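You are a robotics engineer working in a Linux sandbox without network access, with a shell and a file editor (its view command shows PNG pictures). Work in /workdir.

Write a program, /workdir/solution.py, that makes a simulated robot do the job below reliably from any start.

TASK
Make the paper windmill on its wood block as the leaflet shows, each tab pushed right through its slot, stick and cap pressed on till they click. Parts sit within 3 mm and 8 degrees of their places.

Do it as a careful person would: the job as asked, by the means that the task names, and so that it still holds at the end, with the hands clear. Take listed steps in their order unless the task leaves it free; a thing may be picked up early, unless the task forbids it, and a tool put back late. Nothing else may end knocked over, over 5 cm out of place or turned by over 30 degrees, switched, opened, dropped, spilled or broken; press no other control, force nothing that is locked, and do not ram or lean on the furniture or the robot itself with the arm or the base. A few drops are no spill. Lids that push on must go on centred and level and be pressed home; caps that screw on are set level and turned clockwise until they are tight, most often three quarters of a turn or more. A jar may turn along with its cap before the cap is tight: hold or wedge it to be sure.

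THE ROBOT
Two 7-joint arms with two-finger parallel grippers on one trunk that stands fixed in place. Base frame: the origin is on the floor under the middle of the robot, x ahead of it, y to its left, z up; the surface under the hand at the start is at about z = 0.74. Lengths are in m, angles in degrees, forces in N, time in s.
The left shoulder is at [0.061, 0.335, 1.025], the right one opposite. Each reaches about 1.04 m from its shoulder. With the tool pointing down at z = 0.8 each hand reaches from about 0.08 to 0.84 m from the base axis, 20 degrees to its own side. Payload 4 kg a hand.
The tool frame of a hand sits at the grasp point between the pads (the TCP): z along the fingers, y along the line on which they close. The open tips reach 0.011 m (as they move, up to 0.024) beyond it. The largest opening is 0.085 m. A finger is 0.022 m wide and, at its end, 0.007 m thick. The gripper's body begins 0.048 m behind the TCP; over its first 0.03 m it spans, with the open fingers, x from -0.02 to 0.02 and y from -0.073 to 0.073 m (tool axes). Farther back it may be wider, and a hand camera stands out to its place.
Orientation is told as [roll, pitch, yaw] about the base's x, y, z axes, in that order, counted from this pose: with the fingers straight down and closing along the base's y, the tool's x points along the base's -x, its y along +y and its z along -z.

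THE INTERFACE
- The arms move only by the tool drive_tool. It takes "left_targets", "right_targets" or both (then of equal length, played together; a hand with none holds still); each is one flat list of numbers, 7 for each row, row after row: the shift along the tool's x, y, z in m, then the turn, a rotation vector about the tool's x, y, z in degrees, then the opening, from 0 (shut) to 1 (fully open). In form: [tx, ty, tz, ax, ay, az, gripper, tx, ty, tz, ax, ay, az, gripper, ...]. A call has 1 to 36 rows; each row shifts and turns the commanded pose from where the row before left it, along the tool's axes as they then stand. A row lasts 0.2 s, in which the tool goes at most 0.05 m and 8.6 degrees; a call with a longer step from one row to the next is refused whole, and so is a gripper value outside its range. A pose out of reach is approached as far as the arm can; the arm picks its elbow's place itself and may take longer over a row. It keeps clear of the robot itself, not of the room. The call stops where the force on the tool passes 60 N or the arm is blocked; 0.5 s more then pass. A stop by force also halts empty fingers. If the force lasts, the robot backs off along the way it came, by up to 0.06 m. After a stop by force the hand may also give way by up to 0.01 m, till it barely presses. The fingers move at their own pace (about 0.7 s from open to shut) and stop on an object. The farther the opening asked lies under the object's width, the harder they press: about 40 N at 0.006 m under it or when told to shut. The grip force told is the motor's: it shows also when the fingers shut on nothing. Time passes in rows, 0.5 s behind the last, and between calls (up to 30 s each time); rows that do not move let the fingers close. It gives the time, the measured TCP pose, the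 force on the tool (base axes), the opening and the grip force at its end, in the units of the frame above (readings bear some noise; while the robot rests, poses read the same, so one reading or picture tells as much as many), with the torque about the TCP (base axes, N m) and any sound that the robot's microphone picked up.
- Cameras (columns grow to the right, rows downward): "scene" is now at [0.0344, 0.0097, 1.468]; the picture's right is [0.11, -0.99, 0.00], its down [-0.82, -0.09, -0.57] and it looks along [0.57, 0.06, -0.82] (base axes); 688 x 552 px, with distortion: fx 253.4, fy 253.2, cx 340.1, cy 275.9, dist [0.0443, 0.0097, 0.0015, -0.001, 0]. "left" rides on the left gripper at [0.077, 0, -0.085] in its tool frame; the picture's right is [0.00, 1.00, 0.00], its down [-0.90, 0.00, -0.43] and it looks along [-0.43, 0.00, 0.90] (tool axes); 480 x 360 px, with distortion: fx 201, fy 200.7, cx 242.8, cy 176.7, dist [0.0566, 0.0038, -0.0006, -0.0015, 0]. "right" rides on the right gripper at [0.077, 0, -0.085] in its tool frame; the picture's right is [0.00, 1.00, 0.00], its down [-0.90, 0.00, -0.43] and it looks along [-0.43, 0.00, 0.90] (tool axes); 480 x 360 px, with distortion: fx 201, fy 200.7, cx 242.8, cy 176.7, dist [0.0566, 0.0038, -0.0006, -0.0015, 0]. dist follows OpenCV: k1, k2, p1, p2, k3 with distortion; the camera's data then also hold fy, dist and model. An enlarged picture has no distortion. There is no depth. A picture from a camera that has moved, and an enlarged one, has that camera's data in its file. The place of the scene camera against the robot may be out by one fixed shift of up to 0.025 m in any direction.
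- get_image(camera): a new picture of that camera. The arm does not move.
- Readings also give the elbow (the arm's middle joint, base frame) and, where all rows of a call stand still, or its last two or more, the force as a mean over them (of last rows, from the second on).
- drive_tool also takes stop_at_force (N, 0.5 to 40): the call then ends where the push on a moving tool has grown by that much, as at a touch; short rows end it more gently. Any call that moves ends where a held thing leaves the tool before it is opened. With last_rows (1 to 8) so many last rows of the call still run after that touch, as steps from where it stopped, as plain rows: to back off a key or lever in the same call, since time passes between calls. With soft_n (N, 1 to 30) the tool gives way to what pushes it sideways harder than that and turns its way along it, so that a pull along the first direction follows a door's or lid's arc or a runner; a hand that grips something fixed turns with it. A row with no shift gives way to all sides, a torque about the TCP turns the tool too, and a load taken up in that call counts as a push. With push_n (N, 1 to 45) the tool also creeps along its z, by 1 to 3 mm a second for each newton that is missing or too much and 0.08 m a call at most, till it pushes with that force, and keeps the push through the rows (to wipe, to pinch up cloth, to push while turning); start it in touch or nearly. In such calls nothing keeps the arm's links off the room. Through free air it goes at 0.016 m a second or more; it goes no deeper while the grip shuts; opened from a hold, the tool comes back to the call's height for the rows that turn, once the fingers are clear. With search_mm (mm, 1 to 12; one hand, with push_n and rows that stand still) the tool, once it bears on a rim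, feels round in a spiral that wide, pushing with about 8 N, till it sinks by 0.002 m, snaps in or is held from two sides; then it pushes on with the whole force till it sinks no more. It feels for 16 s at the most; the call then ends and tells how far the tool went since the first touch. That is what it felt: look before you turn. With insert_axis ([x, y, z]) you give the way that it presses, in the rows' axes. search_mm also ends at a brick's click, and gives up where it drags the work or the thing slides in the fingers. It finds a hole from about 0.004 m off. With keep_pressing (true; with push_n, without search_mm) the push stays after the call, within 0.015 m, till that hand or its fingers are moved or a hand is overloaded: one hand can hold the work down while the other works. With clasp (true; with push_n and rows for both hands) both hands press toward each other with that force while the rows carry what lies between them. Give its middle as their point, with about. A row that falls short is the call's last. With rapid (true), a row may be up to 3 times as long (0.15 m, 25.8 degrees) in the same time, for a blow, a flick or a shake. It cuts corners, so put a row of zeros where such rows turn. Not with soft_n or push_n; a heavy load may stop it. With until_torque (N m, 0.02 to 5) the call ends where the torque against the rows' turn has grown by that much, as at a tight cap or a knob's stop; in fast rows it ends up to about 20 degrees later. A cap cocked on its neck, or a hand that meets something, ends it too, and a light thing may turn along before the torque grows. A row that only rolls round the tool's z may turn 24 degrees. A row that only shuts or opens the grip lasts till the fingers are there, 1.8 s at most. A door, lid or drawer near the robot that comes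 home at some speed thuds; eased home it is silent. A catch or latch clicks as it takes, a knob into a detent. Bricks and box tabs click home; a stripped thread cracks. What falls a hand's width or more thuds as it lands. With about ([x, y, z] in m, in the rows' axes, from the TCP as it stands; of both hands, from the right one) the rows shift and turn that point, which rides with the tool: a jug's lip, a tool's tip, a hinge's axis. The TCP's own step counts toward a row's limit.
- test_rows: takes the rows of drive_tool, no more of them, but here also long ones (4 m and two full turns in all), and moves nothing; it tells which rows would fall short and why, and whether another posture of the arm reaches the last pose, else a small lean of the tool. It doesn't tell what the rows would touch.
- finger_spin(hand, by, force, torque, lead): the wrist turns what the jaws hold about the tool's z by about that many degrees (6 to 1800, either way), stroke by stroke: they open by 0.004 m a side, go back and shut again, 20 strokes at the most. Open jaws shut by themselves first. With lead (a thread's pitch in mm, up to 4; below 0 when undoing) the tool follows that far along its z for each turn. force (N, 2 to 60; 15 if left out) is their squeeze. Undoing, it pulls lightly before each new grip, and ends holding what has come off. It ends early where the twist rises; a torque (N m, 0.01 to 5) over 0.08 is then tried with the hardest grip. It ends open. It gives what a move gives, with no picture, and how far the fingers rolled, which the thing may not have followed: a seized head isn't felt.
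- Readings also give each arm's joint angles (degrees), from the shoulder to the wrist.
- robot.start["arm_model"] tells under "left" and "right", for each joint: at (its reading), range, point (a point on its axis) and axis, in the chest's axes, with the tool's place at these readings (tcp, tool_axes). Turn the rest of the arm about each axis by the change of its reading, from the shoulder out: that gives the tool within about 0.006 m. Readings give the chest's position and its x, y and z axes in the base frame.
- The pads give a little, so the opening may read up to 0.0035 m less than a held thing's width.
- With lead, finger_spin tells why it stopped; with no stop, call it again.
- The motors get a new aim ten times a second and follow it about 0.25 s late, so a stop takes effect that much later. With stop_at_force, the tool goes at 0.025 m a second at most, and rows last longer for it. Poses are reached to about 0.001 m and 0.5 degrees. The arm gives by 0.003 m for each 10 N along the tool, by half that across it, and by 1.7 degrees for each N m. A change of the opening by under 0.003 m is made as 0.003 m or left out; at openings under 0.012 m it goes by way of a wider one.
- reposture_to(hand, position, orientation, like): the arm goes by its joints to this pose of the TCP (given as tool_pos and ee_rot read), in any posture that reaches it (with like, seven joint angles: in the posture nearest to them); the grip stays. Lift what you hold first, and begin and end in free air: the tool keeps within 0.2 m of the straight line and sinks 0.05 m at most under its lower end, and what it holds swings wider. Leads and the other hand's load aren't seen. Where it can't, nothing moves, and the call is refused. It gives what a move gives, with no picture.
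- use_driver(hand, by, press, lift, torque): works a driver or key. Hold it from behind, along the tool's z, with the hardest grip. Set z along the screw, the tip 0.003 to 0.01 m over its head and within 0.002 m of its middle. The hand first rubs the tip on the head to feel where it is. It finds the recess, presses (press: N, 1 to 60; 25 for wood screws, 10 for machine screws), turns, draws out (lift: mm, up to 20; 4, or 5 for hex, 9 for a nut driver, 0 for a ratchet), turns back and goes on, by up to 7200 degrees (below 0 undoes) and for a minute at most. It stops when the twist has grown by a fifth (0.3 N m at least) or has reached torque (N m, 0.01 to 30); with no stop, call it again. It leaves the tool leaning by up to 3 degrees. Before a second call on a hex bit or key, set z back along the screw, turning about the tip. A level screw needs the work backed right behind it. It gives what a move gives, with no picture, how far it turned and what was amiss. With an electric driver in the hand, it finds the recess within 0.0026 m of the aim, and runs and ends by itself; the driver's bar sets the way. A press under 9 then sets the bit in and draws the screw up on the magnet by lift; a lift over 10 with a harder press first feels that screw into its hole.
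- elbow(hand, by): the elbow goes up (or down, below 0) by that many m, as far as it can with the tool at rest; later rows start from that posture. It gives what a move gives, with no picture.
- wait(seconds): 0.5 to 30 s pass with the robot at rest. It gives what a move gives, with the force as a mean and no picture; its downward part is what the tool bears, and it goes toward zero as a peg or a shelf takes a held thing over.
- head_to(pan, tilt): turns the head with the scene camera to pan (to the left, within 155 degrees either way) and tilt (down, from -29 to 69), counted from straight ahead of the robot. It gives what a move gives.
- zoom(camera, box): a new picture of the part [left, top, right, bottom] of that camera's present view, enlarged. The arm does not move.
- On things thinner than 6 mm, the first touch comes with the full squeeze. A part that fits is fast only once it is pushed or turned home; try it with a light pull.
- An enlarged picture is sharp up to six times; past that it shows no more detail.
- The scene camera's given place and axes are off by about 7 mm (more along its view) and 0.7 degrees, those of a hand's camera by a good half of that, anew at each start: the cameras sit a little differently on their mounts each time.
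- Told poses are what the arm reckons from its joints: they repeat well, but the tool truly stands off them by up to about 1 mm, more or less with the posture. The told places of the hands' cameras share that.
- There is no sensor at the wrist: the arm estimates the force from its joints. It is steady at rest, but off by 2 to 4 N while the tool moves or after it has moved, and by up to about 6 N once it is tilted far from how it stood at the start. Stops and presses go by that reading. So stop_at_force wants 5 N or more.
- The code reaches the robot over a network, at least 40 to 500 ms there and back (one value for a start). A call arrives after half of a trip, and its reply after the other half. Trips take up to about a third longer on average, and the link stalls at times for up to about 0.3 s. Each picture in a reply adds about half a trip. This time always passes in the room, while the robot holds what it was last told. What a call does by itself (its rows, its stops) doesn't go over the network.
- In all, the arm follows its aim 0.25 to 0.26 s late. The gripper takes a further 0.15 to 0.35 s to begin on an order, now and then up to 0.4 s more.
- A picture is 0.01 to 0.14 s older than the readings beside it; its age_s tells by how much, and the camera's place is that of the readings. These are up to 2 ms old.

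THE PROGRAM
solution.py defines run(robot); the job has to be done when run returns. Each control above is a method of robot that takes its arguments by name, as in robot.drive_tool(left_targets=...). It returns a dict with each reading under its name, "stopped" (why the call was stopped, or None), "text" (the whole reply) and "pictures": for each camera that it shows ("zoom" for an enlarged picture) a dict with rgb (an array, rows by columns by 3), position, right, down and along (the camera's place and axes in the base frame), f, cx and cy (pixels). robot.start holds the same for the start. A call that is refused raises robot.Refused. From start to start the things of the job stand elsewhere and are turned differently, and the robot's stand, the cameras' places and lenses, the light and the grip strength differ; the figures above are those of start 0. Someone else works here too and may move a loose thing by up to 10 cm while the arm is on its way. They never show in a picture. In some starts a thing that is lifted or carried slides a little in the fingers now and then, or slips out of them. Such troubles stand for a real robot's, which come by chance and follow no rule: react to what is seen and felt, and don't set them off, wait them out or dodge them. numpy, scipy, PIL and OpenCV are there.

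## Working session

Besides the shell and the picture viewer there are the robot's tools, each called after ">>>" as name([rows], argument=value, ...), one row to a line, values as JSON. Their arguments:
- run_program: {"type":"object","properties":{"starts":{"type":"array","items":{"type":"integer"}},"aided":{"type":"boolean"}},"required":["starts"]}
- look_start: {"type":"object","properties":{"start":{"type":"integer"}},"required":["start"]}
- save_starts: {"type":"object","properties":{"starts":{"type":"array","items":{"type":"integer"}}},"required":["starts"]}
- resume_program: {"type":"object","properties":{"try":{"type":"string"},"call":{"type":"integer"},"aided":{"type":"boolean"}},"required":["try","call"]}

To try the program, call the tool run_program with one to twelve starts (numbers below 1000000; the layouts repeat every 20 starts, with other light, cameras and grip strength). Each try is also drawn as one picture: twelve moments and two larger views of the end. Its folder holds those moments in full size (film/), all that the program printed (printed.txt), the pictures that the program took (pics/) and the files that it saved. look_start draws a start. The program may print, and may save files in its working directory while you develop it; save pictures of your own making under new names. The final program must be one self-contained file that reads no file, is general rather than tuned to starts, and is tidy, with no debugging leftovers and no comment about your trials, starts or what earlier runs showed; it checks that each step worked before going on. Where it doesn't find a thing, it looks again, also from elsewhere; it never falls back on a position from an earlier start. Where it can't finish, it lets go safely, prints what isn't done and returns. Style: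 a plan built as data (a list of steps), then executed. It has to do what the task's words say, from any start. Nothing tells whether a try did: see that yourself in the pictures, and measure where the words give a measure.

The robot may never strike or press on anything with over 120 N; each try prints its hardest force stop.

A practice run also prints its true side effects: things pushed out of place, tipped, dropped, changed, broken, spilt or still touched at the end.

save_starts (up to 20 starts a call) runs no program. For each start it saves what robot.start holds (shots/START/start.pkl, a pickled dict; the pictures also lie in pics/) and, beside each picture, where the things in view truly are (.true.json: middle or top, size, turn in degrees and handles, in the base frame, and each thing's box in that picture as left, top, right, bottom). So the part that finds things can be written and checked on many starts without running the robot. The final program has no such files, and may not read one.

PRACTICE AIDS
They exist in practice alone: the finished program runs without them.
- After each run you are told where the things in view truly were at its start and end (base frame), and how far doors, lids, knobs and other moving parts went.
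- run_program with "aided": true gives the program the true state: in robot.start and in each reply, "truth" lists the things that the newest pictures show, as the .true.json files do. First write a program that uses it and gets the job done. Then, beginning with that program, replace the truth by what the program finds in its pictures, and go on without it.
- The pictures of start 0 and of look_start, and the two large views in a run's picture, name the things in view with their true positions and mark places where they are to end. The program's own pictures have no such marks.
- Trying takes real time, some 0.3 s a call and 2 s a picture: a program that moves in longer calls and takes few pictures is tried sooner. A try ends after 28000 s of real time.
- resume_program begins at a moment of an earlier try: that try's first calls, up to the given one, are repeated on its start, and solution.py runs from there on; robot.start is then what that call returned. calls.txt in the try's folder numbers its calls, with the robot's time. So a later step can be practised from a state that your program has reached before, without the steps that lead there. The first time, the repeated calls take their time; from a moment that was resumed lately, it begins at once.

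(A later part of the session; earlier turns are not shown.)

```bash
cd /workdir; cat src/a_head.py src/b_core.py
```

```text
"""Build the paper windmill on its wood block, in the order of the leaflet.

Lengths are in millimetres, angles in degrees and forces in newtons, in the robot's base frame unless said otherwise.
"""
import re
from collections import namedtuple
from functools import lru_cache
from itertools import product

import cv2
import numpy as np
from scipy import ndimage
from scipy.optimize import least_squares, minimize
from scipy.spatial.transform import Rotation


# ---------------------------------------------------------------- geometry

UP = np.array([0.0, 0.0, 1.0])
DOWNWARD = np.diag([-1.0, 1.0, -1.0])

# A hand's pose: the point midway between the fingertips, the tool's axes as columns, and the opening.
Pose = namedtuple("Pose", "tip rot gap")
# A thing's place: a point of it and its axes as columns.
Frame = namedtuple("Frame", "origin axes")
Box = namedtuple("Box", "frame half")


class Failed(Exception):
    """A step did not work."""


def vec(*values):
    return np.array(values, float)


def unit(v):
    return v / np.linalg.norm(v)


def polar(angle):
    return vec(np.cos(np.radians(angle)), np.sin(np.radians(angle)))


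def heading(azimuth):
    return np.append(polar(azimuth), 0.0)


def azimuth_of(v):
    return np.degrees(np.arctan2(v[1], v[0]))


def wrap(angle, period=360.0):
    return (angle + period / 2) % period - period / 2


def turned(rotvec):
    return Rotation.from_rotvec(rotvec, degrees=True).as_matrix()


def rotvec_of(matrix):
    return Rotation.from_matrix(matrix).as_rotvec(degrees=True)


def flat(v):
    return vec(v[0], v[1], 0.0)


def at_height(v, z):
    return vec(v[0], v[1], z)


def attitude(azimuth, lean, camera=180.0):
    """Tool axes of a hand whose wrist leans towards `azimuth`; its camera is `camera` degrees round from there."""
    return turned(heading(azimuth + 90) * lean) @ turned(UP * (azimuth + camera + 180)) @ DOWNWARD


def swing_and_twist(rot):
    """Split tool axes into the lean from the vertical and the roll of the wrist."""
    axis = np.cross(UP, -rot[:, 2])
    size = np.linalg.norm(axis)
    swing = axis / max(size, 1e-9) * np.degrees(np.arctan2(size, -rot[2, 2]))
    return swing, azimuth_of((turned(-swing) @ rot @ DOWNWARD)[:, 0])


def between(a, b, count, laps=0):
    """`count` even steps from pose a to pose b; the wrist rolls the short way plus so many full laps."""
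    (swing0, twist0), (swing1, twist1) = swing_and_twist(a.rot), swing_and_twist(b.rot)
    roll = wrap(twist1 - twist0) + 360 * laps
    return [Pose(a.tip + s * (b.tip - a.tip),
                 turned(swing0 + s * (swing1 - swing0)) @ turned(UP * (twist0 + s * roll)) @ DOWNWARD,
                 a.gap + s * (b.gap - a.gap)) for s in np.arange(1, count + 1) / count]


def subdivided(start, poses, step, turn, laps=0):
    """The poses with enough in between that none is over `step` mm and `turn` degrees from the one before."""
    fine = []
    for before, after in zip([start, *poses], poses):
        probe = [before, *between(before, after, 12, laps)]
        need = max(max(np.linalg.norm(b.tip - a.tip) / step, np.linalg.norm(tcp_of(b) - tcp_of(a)) / 47,
                       np.linalg.norm(rotvec_of(a.rot.T @ b.rot)) / turn) for a, b in zip(probe, probe[1:]))
        fine += between(before, after, max(1, int(np.ceil(12 * need - 0.02))), laps)
    return fine


def finger_reach(gap):
    """How far the fingertips stand beyond the TCP."""
    return np.sqrt(57.15 ** 2 - (gap / 2 - 5.2) ** 2) - 32.6


def tcp_of(pose):
    return pose.tip - pose.rot[:, 2] * finger_reach(pose.gap)


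def shifted(pose, by):
    return pose._replace(tip=pose.tip + by)


def drawn_back(pose, by):
    return shifted(pose, -by * pose.rot[:, 2])


def opened(pose, gap):
    """The same hand with another opening."""
    return Pose(tcp_of(pose) + pose.rot[:, 2] * finger_reach(gap), pose.rot, gap)


def level_frame(origin, azimuth):
    return Frame(origin, turned(UP * azimuth))


def within(frame, u, v, z=0.0):
    return frame.origin + frame.axes @ vec(u, v, z)


def relative(frame, points):
    return (points - frame.origin) @ frame.axes


def facing(frame):
    return azimuth_of(frame.axes[:, 0])


def carried(thing, before, after):
    """Where a held thing is once the hand has gone from one pose to another."""
    turn = after.rot @ before.rot.T
    return Frame(after.tip + turn @ (thing.origin - before.tip), turn @ thing.axes)


def carrying(pose, thing, goal):
    """The pose that brings a thing, held in the given pose, to `goal`."""
    turn = goal.axes @ thing.axes.T
    return Pose(goal.origin + turn @ (pose.tip - thing.origin), turn @ pose.rot, pose.gap)


def outline(pose):
    """Points on the surface of the fingers, the gripper's body and its camera."""
    finger = [(0, 0), (7, 0), (0, 6), (13, 7), (0, 13), (13, 14), (0, 21), (13, 22), (0, 30), (16, 32), (30, 44), (42, 62)]
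    points = [(x, side * (pose.gap / 2 + out), -back) for side in (-1, 1) for x in (-11, -4, 4, 11) for out, back in finger]
    points += product((-20, 20), np.linspace(-73, 73, 9), (-72, -88, -102))
    points += [(*42 * polar(angle), -back) for angle in range(0, 360, 30) for back in range(102, 320, 24)]
    points += product((-55, 65, 82, 100), (-22, 0, 22), (-104, -125, -145))
    return pose.tip + np.array(points) @ pose.rot.T


def clearance(pose, boxes):
    """The least distance from the hand to any of the boxes; below 0 where they overlap."""
    points, least = outline(pose), np.inf
    for box in boxes:
        beyond = np.abs(relative(box.frame, points)) - box.half
        least = min(least, (np.linalg.norm(np.maximum(beyond, 0), axis=1) + np.minimum(beyond.max(1), 0)).min())
    return least


# ---------------------------------------------------------------- the robot

class View:
    """A picture with the place of its camera; `mount` corrects that place by a shift and a turn in tool axes."""

    def __init__(self, picture, tool=np.eye(3), mount=np.zeros(6)):
        self.picture, self.tool, self.mount = picture, tool, mount
        self.rgb = picture["rgb"]
        self.origin = 1000 * np.asarray(picture["position"]) + tool @ mount[:3]
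        self.axes = turned(tool @ mount[3:]) @ np.column_stack([picture[k] for k in ("right", "down", "along")])
        self.matrix = np.array([[picture["f"], 0, picture["cx"]],
                                [0, picture.get("fy", picture["f"]), picture["cy"]], [0, 0, 1.0]])
        self.lens = np.asarray(picture.get("dist", np.zeros(5)), float)

    def remounted(self, mount):
        return View(self.picture, self.tool, mount)

    def project(self, points):
        local = (np.asarray(points) - self.origin) @ self.axes
        x, y = (local[..., i] / np.maximum(local[..., 2], 1e-3) for i in (0, 1))
        k1, k2, p1, p2, k3 = self.lens
        r2 = x * x + y * y
        radial = 1 + r2 * (k1 + r2 * (k2 + r2 * k3))
        bent = np.stack([x * radial + 2 * p1 * x * y + p2 * (r2 + 2 * x * x),
                         y * radial + 2 * p2 * x * y + p1 * (r2 + 2 * y * y)], -1)
        return bent * np.diag(self.matrix)[:2] + self.matrix[:2, 2]

    def ray(self, pixel):
        x, y = cv2.undistortPoints(np.array([[pixel]], float), self.matrix, self.lens)[0, 0]
        return unit(self.axes @ vec(x, y, 1))

    def towards(self, point, z):
        """Where the line of sight through `point` meets the level z."""
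        sight = point - self.origin
        return self.origin + sight * (z - self.origin[2]) / sight[2]

    def plan(self, centre, half, grain, axes=np.eye(3)):
        return Plan(self, centre, half, grain, axes)


class Plan:
    """A picture redrawn to scale on a plane: columns run along axes[:, 0], rows along axes[:, 1]."""

    def __init__(self, view, centre, half, grain, axes):
        self.centre, self.grain, self.axes = centre, grain, axes
        self.middle = np.round(np.broadcast_to(half, 2) / grain).astype(int)
        self.x, self.y = np.meshgrid(*(np.arange(-n, n + 1) * grain for n in self.middle))
        pixels = view.project(centre + self.x[..., None] * axes[:, 0] + self.y[..., None] * axes[:, 1])
        pixels = np.clip(pixels, -10, 1e4).astype(np.float32)
        self.rgb = cv2.remap(view.rgb.astype(np.float32), pixels, None, cv2.INTER_LINEAR, borderMode=cv2.BORDER_REPLICATE)
        self.seen = ((pixels >= 0) & (pixels <= np.array(view.rgb.shape[1::-1]) - 1)).all(-1)

    def point(self, column, row):
        return self.centre + self.axes[:, :2] @ ((vec(column, row) - self.middle) * self.grain)


class Link:
    """The robot's controls, with its latest readings and the clicks it has heard."""

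    def __init__(self, robot):
        self.robot, self.readings, self.clicks = robot, dict(robot.start), 0

    def call(self, control, **arguments):
        try:
            reply = getattr(self.robot, control)(**arguments)
        except self.robot.Refused as refusal:
            raise Failed(f"{control} was refused: {refusal}") from None
        self.readings.update(reply)
        heard = " ".join(line for line in reply["text"].splitlines() if line.startswith("heard"))
        self.clicks += heard.count("click") + heard.count("snap")
        return reply


STEADY_ENOUGH = 0.16


class Joints:
    """Kinematics of one arm, to foresee how well it follows a path."""

    def __init__(self, start, side):
        model, chest = start["arm_model"][side], np.array(start["chest position"])
        self.home, self.limits = np.array(model["at"]), np.array(model["range"])
        self.points, self.axes = 1000 * (np.array(model["point"]) + chest), np.array(model["axis"])
        self.tcp, self.rot = 1000 * (np.array(model["tcp"]) + chest), np.array(model["tool_axes"]).T
        self.left_bound = np.inf

    def forward(self, angles):
        rot, shift, points, axes = np.eye(3), np.zeros(3), [], []
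        for point, axis, turn in zip(self.points, self.axes, turned(self.axes * (angles - self.home)[:, None])):
            points.append(rot @ point + shift)
            axes.append(rot @ axis)
            shift, rot = shift + rot @ (point - turn @ point), rot @ turn
        return rot @ self.tcp + shift, rot @ self.rot, np.array(points), np.array(axes)

    def jacobian(self, angles):
        tcp, _, points, axes = self.forward(angles)
        return np.r_[np.cross(axes, tcp - points).T / 300, axes.T]

    def steadiness(self, angles):
        """How far a posture is from a straight wrist or another singular one, in which the arm neither moves nor feels well."""
        return min(np.linalg.svd(self.jacobian(angles), compute_uv=False)[-1], abs(angles[5]) / 140)

    def swings(self, angles, pose):
        """Other postures for the same pose, with the elbow swung either way; the nearest come first."""
        sides = []
        for sign in (1, -1):
            track, way = [angles], sign * np.linalg.svd(self.jacobian(angles))[2][-1]
            for _ in range(16):
                spare = np.linalg.svd(self.jacobian(track[-1]))[2][-1]
                way = spare * np.sign(spare @ way)
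                track += self.follow(track[-1] + 9 * way, [pose])
            sides.append(track[1:])
        return [posture for pair in zip(*sides) for posture in pair]

    def room(self, angles):
        """How far, in degrees, a posture is from the joints' limits, a stretched elbow and the bound on the left."""
        to_limits = np.minimum(angles - self.limits[:, 0], self.limits[:, 1] - angles) - vec(10, 0, 10, 0, 15, 0, 10)
        return min(to_limits.min(), angles[3] - 15, (self.left_bound - self.forward(angles)[2][3:, 1].max()) / 3)

    def follow(self, angles, poses, elbow_up=False):
        """The joint angles at each of the poses, as they come with least motion; cut short at a pose out of reach."""
        track = []
        for pose in poses:
            goal = tcp_of(pose)
            for attempt in range(10):
                tcp, rot, points, axes = self.forward(angles)
                error = np.r_[(goal - tcp) / 300, np.radians(rotvec_of(pose.rot @ rot.T))]
                if attempt and np.linalg.norm(error) < 0.004:
                    break
                jacobian = self.jacobian(angles)
                inverse = jacobian.T @ np.linalg.inv(jacobian @ jacobian.T + 1e-3 * np.eye(6))
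                lift = np.r_[np.cross(axes[:3], points[3] - points[:3])[:, 2], 0, 0, 0, 0] / 1500 * (elbow_up and attempt == 0)
                angles = angles + np.clip(np.degrees(inverse @ (error - jacobian @ lift) + lift), -20, 20)
            else:
                break
            track.append(angles)
        return track

    def rooms_along(self, angles, poses, elbow_up=False):
        """The room at each of the poses; the way out of a tight start is not counted."""
        rooms = np.array([self.room(q) for q in self.follow(angles, poses, elbow_up)] + [-180.0] * len(poses))[:len(poses)]
        leaving = np.logical_and.accumulate(rooms[:-1] > self.room(angles) - 2)
        return np.r_[np.where(leaving, np.maximum(rooms[:-1], 20), rooms[:-1]), rooms[-1]]

    def posture(self, goal):
        """The plain elbow-up posture for a pose, or None where it is out of reach."""
        wrist = tcp_of(goal) - 310 * goal.rot[:, 2] - self.points[1]
        angles = vec(azimuth_of(wrist) * self.axes[0, 2], 25, 0, 85, 0, 70, 0)
        tcp, rot = self.forward(angles)[:2]
        poses = between(Pose(tcp, rot, 85.0), goal, 10)
        track = self.follow(angles, poses, elbow_up=True)
        if len(track) < len(poses):
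            return None
        plain = wrap(track[-1])
        flipped = wrap(plain * vec(1, 1, 1, 1, 1, -1, 1) + vec(0, 0, 0, 0, 180, 0, 180))
        return plain if self.room(plain) > min(10, self.room(flipped)) else flipped

    def ease(self, *poses):
        """The least room that the plain postures for these poses have."""
        postures = [self.posture(pose) for pose in poses]
        return min(-180.0 if q is None else self.room(q) for q in postures)


class Hand:
    """One arm with its gripper and camera."""

    def __init__(self, link, side):
        self.link, self.side = link, side
        self.mount = np.zeros(6)
        self.gap, self.taken_at, self.pressing = 85.0, None, False
        self.joints = Joints(link.robot.start, side)

    def reading(self, name):
        return np.array(self.link.readings[f"{self.side}_{name}"], float)

    @property
    def tcp(self):
        return 1000 * self.reading("tool_pos")

    @property
    def rot(self):
        return Rotation.from_euler("xyz", self.reading("ee_rot"), degrees=True).as_matrix() @ DOWNWARD

    @property
    def angles(self):
        return self.reading("joint angles")

    @property
    def width(self):
        return 1000 * float(self.reading("grip_width"))

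    @property
    def pose(self):
        return Pose(self.tcp + self.rot[:, 2] * finger_reach(self.gap), self.rot, self.gap)

    def move(self, *poses, step=45.0, turn=8.0, **options):
        """Drive through the poses in straight lines; returns why the move was stopped, or None."""
        ahead, self.pressing = subdivided(self.pose, poses, step, turn), False
        while ahead:
            rows, tcp, rot = [], self.tcp, self.rot
            for pose in ahead[:36]:
                rows += [*(rot.T @ (tcp_of(pose) - tcp) / 1000), *rotvec_of(rot.T @ pose.rot), pose.gap / 85]
                tcp, rot, self.gap = tcp_of(pose), pose.rot, pose.gap
            stopped = self.link.call("drive_tool", **{f"{self.side}_targets": [float(x) for x in rows]}, **options)["stopped"]
            # Fingers that were only touching something come off it with a stop that means nothing.
            brushed = stopped and self.taken_at is None and re.search(r"row (\d+).*held thing left", stopped)
            if stopped and not brushed:
                return stopped
            ahead = ahead[int(brushed[1]) if brushed else 36:]
            ahead[:1] = subdivided(self.pose, ahead[:1], 47, 8.4)
        return None

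    def go(self, *poses, **options):
        """Drive through the poses, which lie in free air."""
        stopped = self.move(*poses, **options)
        if stopped:
            raise Failed(f"the {self.side} hand was stopped on its way: {stopped}")

    def settle(self, goal):
        """Go to a pose nearby and come to rest there."""
        self.go(goal, goal)
        if not self.is_at(goal, 1.3):
            self.go(goal, goal)

    def feel(self, goal, force=12.0, step=1.0):
        """Creep towards `goal`; tells whether the hand touched something."""
        return self.move(goal, step=step, stop_at_force=force) is not None

    def bear_down(self, goal, step=1.0):
        """Go slowly to `goal`, which the arm's give makes a gentle push; returns how far the hand stays above it."""
        self.go(goal, goal, step=step)
        return self.pose.tip[2] - goal.tip[2]

    def press(self, force):
        """Press straight down, and go on pressing until this hand is moved."""
        reply = self.link.call("drive_tool", **{f"{self.side}_targets": ([0.0] * 6 + [self.gap / 85]) * 8},
                               push_n=force, insert_axis=(-self.rot[2]).tolist())
        self.pressing = not reply["stopped"]

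    def ease_off(self):
        self.press(1)
        self.pressing = False

    def grip(self, gap):
        self.link.call("drive_tool", **{f"{self.side}_targets": [0.0] * 6 + [gap / 85]})
        self.gap = gap

    def take(self, gap, width, what):
        """Shut the fingers on a thing of that width, and remember where it came from."""
        self.grip(gap)
        self.taken_at = self.pose
        if not self.holds(width):
            raise Failed(f"the fingers missed {what}")

    def holds(self, width):
        return abs(self.width - width) < 3.5

    def release(self, gap):
        self.grip(gap)
        self.taken_at = None

    def rise(self, by, step=12.0):
        self.go(shifted(self.pose, UP * by), step=step)

    def ways(self, start, goal):
        """Ways from pose to pose, the wrist rolling either way: direct, and with an empty hand also by way of the upright."""
        for laps in (0, 1, -1):
            yield subdivided(start, [goal], 45, 8, laps), 0
            half = between(start, goal, 2, laps)[0]
            out = flat(half.tip - self.joints.points[1])
            upright = Pose(half.tip + unit(out) * (np.clip(np.linalg.norm(out), 400, 600) - np.linalg.norm(out)),
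                           turned(-swing_and_twist(half.rot)[0]) @ half.rot, half.gap)
            roll = wrap(swing_and_twist(goal.rot)[1] - swing_and_twist(start.rot)[1]) + 360 * laps
            if abs(roll) < 350 and self.taken_at is None:
                yield subdivided(start, [upright, goal], 45, 8), 8

    def travel(self, goal, height=-np.inf):
        """Go up to `height`, across and down to `goal`, raising the elbow where the arm runs out of room."""
        if self.is_at(goal, 1.5) and self.gap == goal.gap:
            return
        up, over = (pose._replace(tip=at_height(pose.tip, max(height, pose.tip[2]))) for pose in (self.pose, goal))
        rise = subdivided(self.pose, [up], 45, 8) if height > self.pose.tip[2] + 2 else []
        sink = subdivided(over, [goal, goal], 45, 8)
        enough = np.clip(self.joints.ease(goal) - 5, -2, 8)
        ahead = max(((min(self.joints.rooms_along(self.angles, rise + way + sink, True).min(), 20) - len(way) / 4 - cost, rise + way + sink)
                     for way, cost in self.ways(up, over)), key=lambda rating: rating[0])[1]
        raised = False
        while ahead:
            easy = np.logical_and.accumulate(self.joints.rooms_along(self.angles, ahead) > enough).sum()
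            count = len(ahead) if easy == len(ahead) <= 24 else min(easy - 3, 16)
            if count > 0:
                self.go(*ahead[:count], step=47, turn=8.4)
                ahead, raised = ahead[count:], False
            elif raised:
                break
            else:
                self.link.call("elbow", hand=self.side, by=0.2)
                raised = True
        if not self.is_at(goal):
            self.rearrange(goal, height)

    def is_at(self, pose, within_mm=4.0):
        turn = np.linalg.norm(rotvec_of(self.rot @ pose.rot.T))
        return np.linalg.norm(self.pose.tip - pose.tip) < within_mm and turn < within_mm / 2

    def rearrange(self, goal, height):
        """Go to `goal` by the joints, which gets the arm out of an awkward posture."""
        up, over = (pose._replace(tip=at_height(pose.tip, max(height + 50, pose.tip[2])), gap=self.gap) for pose in (self.pose, goal))
        like = self.joints.posture(over)
        if like is None:
            raise Failed(f"a pose is out of the {self.side} hand's reach")
        self.move(up)
        self.reposture(over, like)
        self.move(goal, goal)
        if not self.is_at(goal):
            raise Failed(f"the {self.side} hand did not get to where it was sent")

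    def reposture(self, pose, like):
        self.link.call("reposture_to", hand=self.side, position=(tcp_of(pose) / 1000).tolist(), like=like.tolist(),
                       orientation=Rotation.from_matrix(pose.rot @ DOWNWARD).as_euler("xyz", degrees=True).tolist())

    def brace_for(self, *poses):
        """Swing the elbow, if need be, so that the arm passes no singular posture on its way through these poses."""
        joints, ahead = self.joints, subdivided(self.pose, poses, 30, 4)

        def merit(angles):
            track = joints.follow(angles, ahead)
            if len(track) < len(ahead) or min(map(joints.room, track)) < 5:
                return 0.0
            return min(STEADY_ENOUGH, *map(joints.steadiness, track))

        present = self.angles
        best = max([present, *joints.swings(present, self.pose)], key=merit)
        note("brace", present, merit(present), best, merit(best))
        if best is not present:
            self.reposture(self.pose, best)

    def snap(self):
        return View(self.link.call("get_image", camera=self.side)["pictures"][self.side], self.rot, self.mount)

    def look(self, centre, radius):
        """An enlarged picture of the ball of that radius round `centre`."""
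        eye, axes = self.eye(self.pose)
        lens = self.link.robot.start["pictures"][self.side]
        local = (centre - eye) @ axes
        middle = local[:2] / local[2] * lens["f"] + vec(lens["cx"], lens["cy"])
        half = np.clip(lens["f"] * radius * np.linalg.norm(local) / local[2] ** 2, 30, 180) * vec(4 / 3, 1)
        middle = np.clip(middle, half, vec(480, 360) - half)
        box = np.round(np.r_[middle - half, middle + half]).astype(int).tolist()
        return View(self.link.call("zoom", camera=self.side, box=box)["pictures"]["zoom"], self.rot, self.mount)

    def eye(self, pose):
        """The place and axes of the camera with the hand in that pose."""
        axes = np.column_stack([(0, 1, 0), (-0.903, 0, -0.43), (-0.43, 0, 0.903)])
        return tcp_of(pose) + pose.rot @ (vec(77, 0, -85) + self.mount[:3]), pose.rot @ axes

    def viewpoint(self, eye, rot, gap=85.0):
        """The pose with these tool axes that puts the camera at `eye`."""
        pose = Pose(np.zeros(3), rot, gap)
        return shifted(pose, eye - self.eye(pose)[0])
```

```bash
cd /workdir; cat src/c_vision.py
```

```text
# ---------------------------------------------------------------- the kit

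# The card, in its own axes: u runs from the middle along the cut of a vane, v is a quarter turn on.
SLOT_AT, SLOT_HALF = (20.0, 10.7), (4.6, 8.1)
CHECKER_CORNERS = [(23.5, 23.5), (23.45, 70.3), (70.4, 23.5)]
VANE_HINGE, VANE_LENGTH, CARD_THICK, CARD_CORNER, CHECKER = 43.8, 35.9, 1.0, 139.5, 46.9
# Regions of it, by their least and greatest (u, v), and the angle of a vane whose tab is right through.
STRIP, TIP, SHUT_ANGLE = ((5, -41), (125, -3)), ((82, 3), (122, 58)), 80.0

# The stick, along its length from the middle, and the handle, along its length from the end with the pegs.
STICK_HALF, STICK_THICK, STICK_HOLES, STICK_PIN, PIN_LENGTH = (74.6, 9.0), 2.3, (18.0, 58.0), -61.75, 34.7
PIN_WIDTH = 4.0
HANDLE_PEG = 11.7

# The board's fixtures, from the middle of the card on its pad: middle, half sizes and azimuth.
BOARD_TOP, TABLE_TOP, BLOCK_TOP, RAIL_TOP = -25.0, -36.0, 15.0, -12.7
FIXTURES = [((0, -120, -30.5), (170, 420, 5.5), 0), ((0, 0, -13), (52, 52, 12), 45), ((0, -300, -5), (24, 85, 20), 0),
            ((-54, 165, -19), (4, 20, 6), 0), ((49.5, 165, -19), (4, 20, 6), 0),
            ((0, 240, -21), (2, 2, 5), 0), ((-70, 240, -21), (2, 2, 5), 0)]

# `bare` is how much of a part's foot the fingers leave free.
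Kind = namedtuple("Kind", "name width height bare")
BEAD, CAP = Kind("bead", 18.0, 12.0, 2.0), Kind("cap", 16.0, 18.0, 4.0)
# How high above the stick the second bead and the cap come to rest.
BEAD_REST, CAP_REST = BEAD.height + CARD_THICK, 2 * BEAD.height + CARD_THICK

# A bead or the cap as seen: its middle, and whether it is "upright", "upside down" or "lying" along an azimuth.
Part = namedtuple("Part", "kind middle stance azimuth")


def quarter_turned(frame, quarters):
    return Frame(frame.origin, frame.axes @ turned(UP * 90 * quarters))


def ridge_of(vane_angle):
    """Where the hinge between a vane and its tip is, as (u, z)."""
    return vec(VANE_HINGE, 0) + VANE_LENGTH * polar(vane_angle)


def tip_plane(vane, vane_angle, tip_angle):
    """The frame of a tip with both hinges at these angles; its points keep the (u, v) that they have on the flat card."""
    slope = vane_angle + tip_angle
    u, z = ridge_of(vane_angle) - (VANE_HINGE + VANE_LENGTH) * polar(slope)
    return Frame(within(vane, u, 0, z), vane.axes @ turned(vec(0, -slope, 0)))


def turned_nearest(card, azimuth):
    """The same card, counted from the vane that points most nearly that way."""
    return quarter_turned(card, round(wrap(azimuth - facing(card)) / 90))


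# ---------------------------------------------------------------- finding things in pictures

def grid(half, grain):
    n = np.round(np.broadcast_to(half, 2) / grain).astype(int)
    return np.meshgrid(np.arange(-n[0], n[0] + 1) * grain, np.arange(-n[1], n[1] + 1) * grain)


def soft(depth, grain):
    """A shape from how deep each point lies inside it, with edges one grain wide."""
    return np.clip(0.5 + depth / grain, 0, 1)


def peak(before, top, after):
    return (before - after) / (2 * (before - 2 * top + after) - 1e-9)


def match(view, frame, shape, half, channel, slack, grain, either_sign=False):
    """Slide a shape over the frame's plane by up to `slack`; returns its best place and the correlation there."""
    plan = view.plan(frame.origin, np.add(half, slack), grain, frame.axes)
    pattern = soft(shape(*grid(half, grain)), grain).astype(np.float32)
    if not plan.seen.any():
        return frame.origin, 0.0
    image = np.where(plan.seen, channel(plan.rgb), np.median(channel(plan.rgb)[plan.seen]))
    image = image + 1e-3 * (np.indices(image.shape).sum(0) % 2)
    scores = cv2.matchTemplate(image.astype(np.float32), pattern, cv2.TM_CCOEFF_NORMED)
    scores = np.abs(scores) if either_sign else scores
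    row, column = np.unravel_index(scores.argmax(), scores.shape)
    if not (0 < row < scores.shape[0] - 1 and 0 < column < scores.shape[1] - 1):
        return frame.origin, 0.0
    place = plan.point(column + peak(*scores[row, column - 1:column + 2]) + pattern.shape[1] // 2,
                       row + peak(*scores[row - 1:row + 2, column]) + pattern.shape[0] // 2)
    return place, scores[row, column]


def search(view, near, azimuths, shape, half, channel, slack, grain):
    """The best level frame for a shape among these azimuths, and the correlation there."""
    found = [match(view, level_frame(near, a), shape, half, channel, slack, grain) for a in azimuths]
    scores = [score for _, score in found]
    best = int(np.argmax(scores))
    fine = peak(*scores[best - 1:best + 2]) * (azimuths[1] - azimuths[0]) if 0 < best < len(scores) - 1 else 0
    return level_frame(found[best][0], azimuths[best] + fine), scores[best]


def ink(rgb):
    """1 where the picture is much less blue than the card, 0 on the card."""
    return np.clip((0.75 - rgb[..., 2] / max(np.percentile(rgb[..., 2], 80), 1)) / 0.35, 0, 1)


def red_ink(rgb):
    return np.clip((rgb[..., 0] - rgb[..., 2]) / (rgb[..., 0] + rgb[..., 2] + 10) / 0.3, 0, 1)


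def brightness(rgb):
    return rgb[..., 0] / 255


def pale(rgb):
    """1 on pale wood, 0 on the board and on dark wood."""
    return np.clip((rgb[..., 1] / max(np.percentile(rgb[..., 1], 90), 1) - 0.5) / 0.3, 0, 1)


def warmth(rgb):
    """Greater on pale wood than on the card or the board."""
    r, g, b = np.moveaxis(rgb, -1, 0) + 1
    return np.clip((g / r - 0.7) / 0.15, 0, 1) * (0.12 + (r - b) / (r + b))


def greenness(rgb):
    return rgb[..., 1] / 255


def colour_of(kind, rgb):
    """Above 0 where the picture has the colour of a bead or of the cap."""
    r, g, b = np.moveaxis(rgb, -1, 0)
    if kind is BEAD:
        return np.minimum((b - g) / (b + g + 15) - 0.12, (b - r) / (b + r + 15) - 0.1)
    return np.minimum((g - b) / (g + b + 15) - 0.42, g / (r + 15) - 0.5)


def slot_shape(u, v):
    return np.minimum(SLOT_HALF[0] - np.abs(u), SLOT_HALF[1] - np.abs(v))


def corner_shape(u, v):
    return np.abs(u) - np.abs(v)


def hub_shape(x, y):
    return np.max([slot_shape(u - SLOT_AT[0], v - SLOT_AT[1]) for u, v in ((x, y), (y, -x), (-x, -y), (-y, x))], 0)


def stick_shape(x, y):
    return STICK_HALF[1] - np.hypot(np.maximum(np.abs(x) - STICK_HALF[0] + STICK_HALF[1], 0), y)


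def hole_shape(x, y):
    return np.hypot(x, y) - 2.2


def find_hub(view, near, slack):
    """The card's frame from its four slots, sought on the level of `near`; its turn is known up to quarter turns."""
    card, score = max((search(view, near, np.arange(0, 90, 4.5), hub_shape, 28, channel, slack, 0.8) for channel in (ink, red_ink)),
                      key=lambda found: found[1])
    return card if score > 0.5 else None


def card_marks(view, card, slack):
    """The slots and checker corners that are in view: their places on the card and in the picture."""
    marks = []
    for quarter, spot in product(range(4), [SLOT_AT, *CHECKER_CORNERS]):
        axes = quarter_turned(card, quarter).axes
        frame = Frame(within(Frame(card.origin, axes), *spot), axes)
        if not view.plan(frame.origin, 8, 8, axes).seen.all():
            continue
        point, score = (match(view, frame, slot_shape, np.add(SLOT_HALF, 2.5), ink, slack, 0.25) if spot == SLOT_AT else
                        match(view, frame, corner_shape, 5.5, brightness, slack, 0.25, either_sign=True))
        if score > 0.75:
            marks.append((turned(UP * 90 * quarter) @ vec(*spot, 0), view.project(point)))
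    return marks


def fit_card(views, guesses, calibrate=False, level=True):
    """The card's frame from pictures of it, and with `calibrate` also how the camera sits on its hand."""
    card, mount = guesses[0], views[0].mount

    def unpack(x):
        return Frame(card.origin + x[:3], turned(x[3:6] * vec(not level, not level, 1)) @ card.axes), mount + x[6:] * calibrate

    def misfit(x):
        frame, seat = unpack(x)
        errors = []
        for view, seen in zip(views, marks):
            points = frame.origin + np.array([spot for spot, _ in seen]) @ frame.axes.T
            scale = np.linalg.norm(frame.origin - view.origin) / view.matrix[0, 0]
            errors += list((view.remounted(seat).project(points) - np.array([pixel for _, pixel in seen])).ravel() * scale)
        return np.r_[errors, x * 1e-3]

    for slack in (4.5, 2.0):
        marks = [card_marks(view, guess, slack) for view, guess in zip(views, guesses)]
        if min(map(len, marks)) < 4:
            raise Failed("too little of the card is in view")
        fit = least_squares(misfit, np.zeros(12), loss="soft_l1", f_scale=0.3)
        card, mount = unpack(fit.x)
        views, guesses = [view.remounted(mount) for view in views], [card] * len(views)
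    if np.median(np.abs(fit.fun[:-12])) > 0.6:
        raise Failed("the pictures of the card do not agree")
    return card, mount


@lru_cache(maxsize=None)
def checker_pairs(region, reach):
    """Pairs of points on the card that mirror each other in an edge of its pattern; the first ones are all of one shade."""
    pairs = []
    for line, along, off, side in product(range(-1, 4), np.arange(-70, 140, 3.0), np.linspace(reach / 5, reach, 4), (1, -1)):
        shade = np.sin(np.pi * along / CHECKER) * (-1) ** line
        across = line * CHECKER + np.sign(shade) * vec(off, -off) * np.sqrt(2)
        pair = np.column_stack([across + along, side * (across - along)]) / 2
        if abs(shade) > 0.15 and (region[0] < pair).all() and (pair < region[1]).all() and np.abs(pair).sum(1).max() < CARD_CORNER - 3:
            pairs.append(pair)
    return np.array(pairs)


def chequered(view, frame, region, reach):
    """How well a region of the card shows its pattern if it lies in that frame: 1, or -1 with the shades swapped."""
    pixels = view.project(frame.origin + checker_pairs(region, reach) @ frame.axes[:, :2].T)
    one, other = ndimage.map_coordinates(view.rgb[..., 0], pixels.T[::-1], float, order=1, cval=np.nan)
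    return np.nan_to_num(np.tanh((one - other) / (one + other + 10) / 0.04)).mean()


def strips_seen(view, card, reach):
    """The same for the four strips that never fold; a quarter turn swaps their shades."""
    return np.mean([chequered(view, quarter_turned(card, quarter), STRIP, reach) * (-1) ** quarter for quarter in range(4)])


def find_wheel(view, guess, shade):
    """The frame of the card on the pin, flat or folded and perhaps a little tilted, within a quarter turn of `guess`."""
    def frame(x):
        return Frame(guess.origin + flat(x), turned(flat(x[2:])) @ turned(UP * (facing(guess) + x[4])))

    def misfit(x, reach=2):
        return -shade * strips_seen(view, frame(x), reach)

    def fit(tilt):
        x = min((vec(0, 0, *tilt, turn) for turn in range(-90, 90, 2)), key=lambda x: misfit(x, 6))
        for reach in (6, 2):
            simplex = x + np.r_[np.zeros((1, 5)), np.eye(5)] * reach / 3
            x = minimize(misfit, x, (reach,), "Nelder-Mead", options={"initial_simplex": simplex, "xatol": 0.05, "fatol": 0.01}).x
        return x

    best = min(map(fit, ((0, 0), (3, 0), (-3, 0), (0, 3), (0, -3))), key=misfit)
    note("wheel", best, -misfit(best))
    return frame(best) if misfit(best) < -0.28 else None


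def fold_angle(view, vane):
    """The angle of a vane whose tab is in its slot, from where its tip is seen; 0 if the tip is not seen there."""
    angles = np.arange(66.0, 89.0)
    scores = np.array([abs(chequered(view, tip_plane(vane, a, 149.3 - 0.52 * (a - SHUT_ANGLE)), TIP, 2.5)) for a in angles])
    return angles[scores > scores.max() - 0.04].mean() if scores.max() > 0.75 else 0.0


def fold_angles(view, wheel):
    return np.array([fold_angle(view, quarter_turned(wheel, number)) for number in range(4)])


def stands_creased(view, vane):
    """Whether the vane and its tip both stand up, ready to be rolled into the slot."""
    best = max((abs(chequered(view, tip_plane(vane, *angles), TIP, 4)), angles) for angles in product(range(34, 62, 2), range(40, 112, 3)))
    note("creased", *best)
    return best[0] > 0.9


def find_holes(view, stick, slack):
    """The stick's frame, on its top face, from its two holes; their spacing tells how far away it is."""
    for channel in (greenness, warmth):
        found = [match(view, Frame(within(stick, x, 0), stick.axes), hole_shape, 4.5, channel, slack, 0.1) for x in STICK_HOLES]
        (near, far), scores = zip(*found)
        scale = (STICK_HOLES[1] - STICK_HOLES[0]) / np.linalg.norm(far - near)
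        if min(scores) > 0.7 and abs(scale - 1) < 0.15:
            near, far = (view.origin + (hole - view.origin) * scale for hole in (near, far))
            return level_frame(near - unit(far - near) * STICK_HOLES[0], azimuth_of(far - near))
    return None


def find_stick(view, near, slack):
    """The stick's frame wherever it lies within `slack` of `near`; x runs from the pin to the holes."""
    for channel in (pale, warmth):
        stick, score = search(view, near, np.arange(0, 180, 3.0), stick_shape, np.add(STICK_HALF, 6), channel, slack, 1.2)
        found = score > 0.55 and (find_holes(view, stick, 7) or find_holes(view, quarter_turned(stick, 2), 7))
        if found:
            return found
    return None


def edge(view, frame, u, v, towards, reach, lanes):
    """Near (u, v), where the picture brightens most on a way that runs at the angle `towards` in the frame."""
    plan = view.plan(within(frame, u, v), (reach, lanes[1]), 0.1, frame.axes @ turned(UP * towards))
    profile = greenness(plan.rgb)[np.abs(plan.y[:, 0]) >= lanes[0]].mean(0)
    return plan.point(np.argmax(ndimage.gaussian_filter1d(profile, 4, order=1, mode="nearest")), plan.middle[1])


def find_handle(view, guess):
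    """The frame of the handle's top at its end with the pegs; x runs along the handle."""
    def shape(x, y):
        return np.minimum(x + 12, 5 - np.abs(y))

    frame, score = search(view, within(guess, 12, 0), facing(guess) + np.arange(-15, 16, 3.0), shape, (24, 10), greenness, 30, 0.8)
    frame = Frame(edge(view, frame, -12, 0, 0, 20, (2.6, 4.2)), frame.axes)
    near, far = ((edge(view, frame, u, -5, 90, 2.5, (0, 4)) + edge(view, frame, u, 5, -90, 2.5, (0, 4))) / 2 for u in (5, 60))
    frame = level_frame(near, azimuth_of(far - near))
    return Frame(edge(view, frame, -5, 0, 0, 3, (2.6, 4.2)), frame.axes) if score > 0.7 else None


def find_pin(view, stick):
    """The foot of the pin, from the round end of the stick beside it."""
    def shape(x, y):
        return stick_shape(x + STICK_PIN, y)

    pin, score = match(view, Frame(within(stick, STICK_PIN, 0), stick.axes), shape, (16, 13), greenness, 5, 0.15)
    return pin if score > 0.7 else None


def blobs(view, kind, near, half, grain):
    """Patches with the colour and about the size of a bead or the cap, as (middle, mask, plan), nearest first."""
    plan = view.plan(near, half, grain)
    mask = ndimage.binary_opening((colour_of(kind, plan.rgb) > 0) & plan.seen, iterations=max(1, int(0.8 / grain)))
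    labels, count = ndimage.label(mask)
    found = []
    for label in range(1, count + 1):
        points = np.argwhere(labels == label)[:, ::-1]
        if 60 < len(points) * grain ** 2 < 1200:
            hull = cv2.fillConvexPoly(np.zeros(mask.shape, np.uint8), cv2.convexHull(points), 1) > 0
            found.append((plan.point(*ndimage.center_of_mass(hull)[::-1]), hull, plan))
    return sorted(found, key=lambda blob: np.linalg.norm(blob[0] - near))


def describe(view, kind, middle):
    """How a bead or the cap stands, from a picture taken straight above it."""
    found = blobs(view, kind, middle, 20, 0.15)
    if not found:
        return None
    _, hull, plan = found[0]
    points = np.argwhere(hull)[:, ::-1].astype(np.float32)
    if hull.sum() > 0.87 * np.pi * cv2.minEnclosingCircle(points)[1] ** 2:
        row, column = ndimage.center_of_mass(hull)
        radius = np.hypot(plan.x - plan.x[0, int(column)], plan.y - plan.y[int(row), 0])
        holed = np.median(plan.rgb[radius < 1.2].sum(-1)) < 0.6 * np.median(plan.rgb[abs(radius - 5) < 1].sum(-1))
        return Part(kind, middle, "upside down" if kind is CAP and holed else "upright", 0.0)
    _, (length, breadth), azimuth = cv2.minAreaRect(points)
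    return Part(kind, middle, "lying", azimuth if (length > breadth) == (kind.height > kind.width) else azimuth + 90)
```

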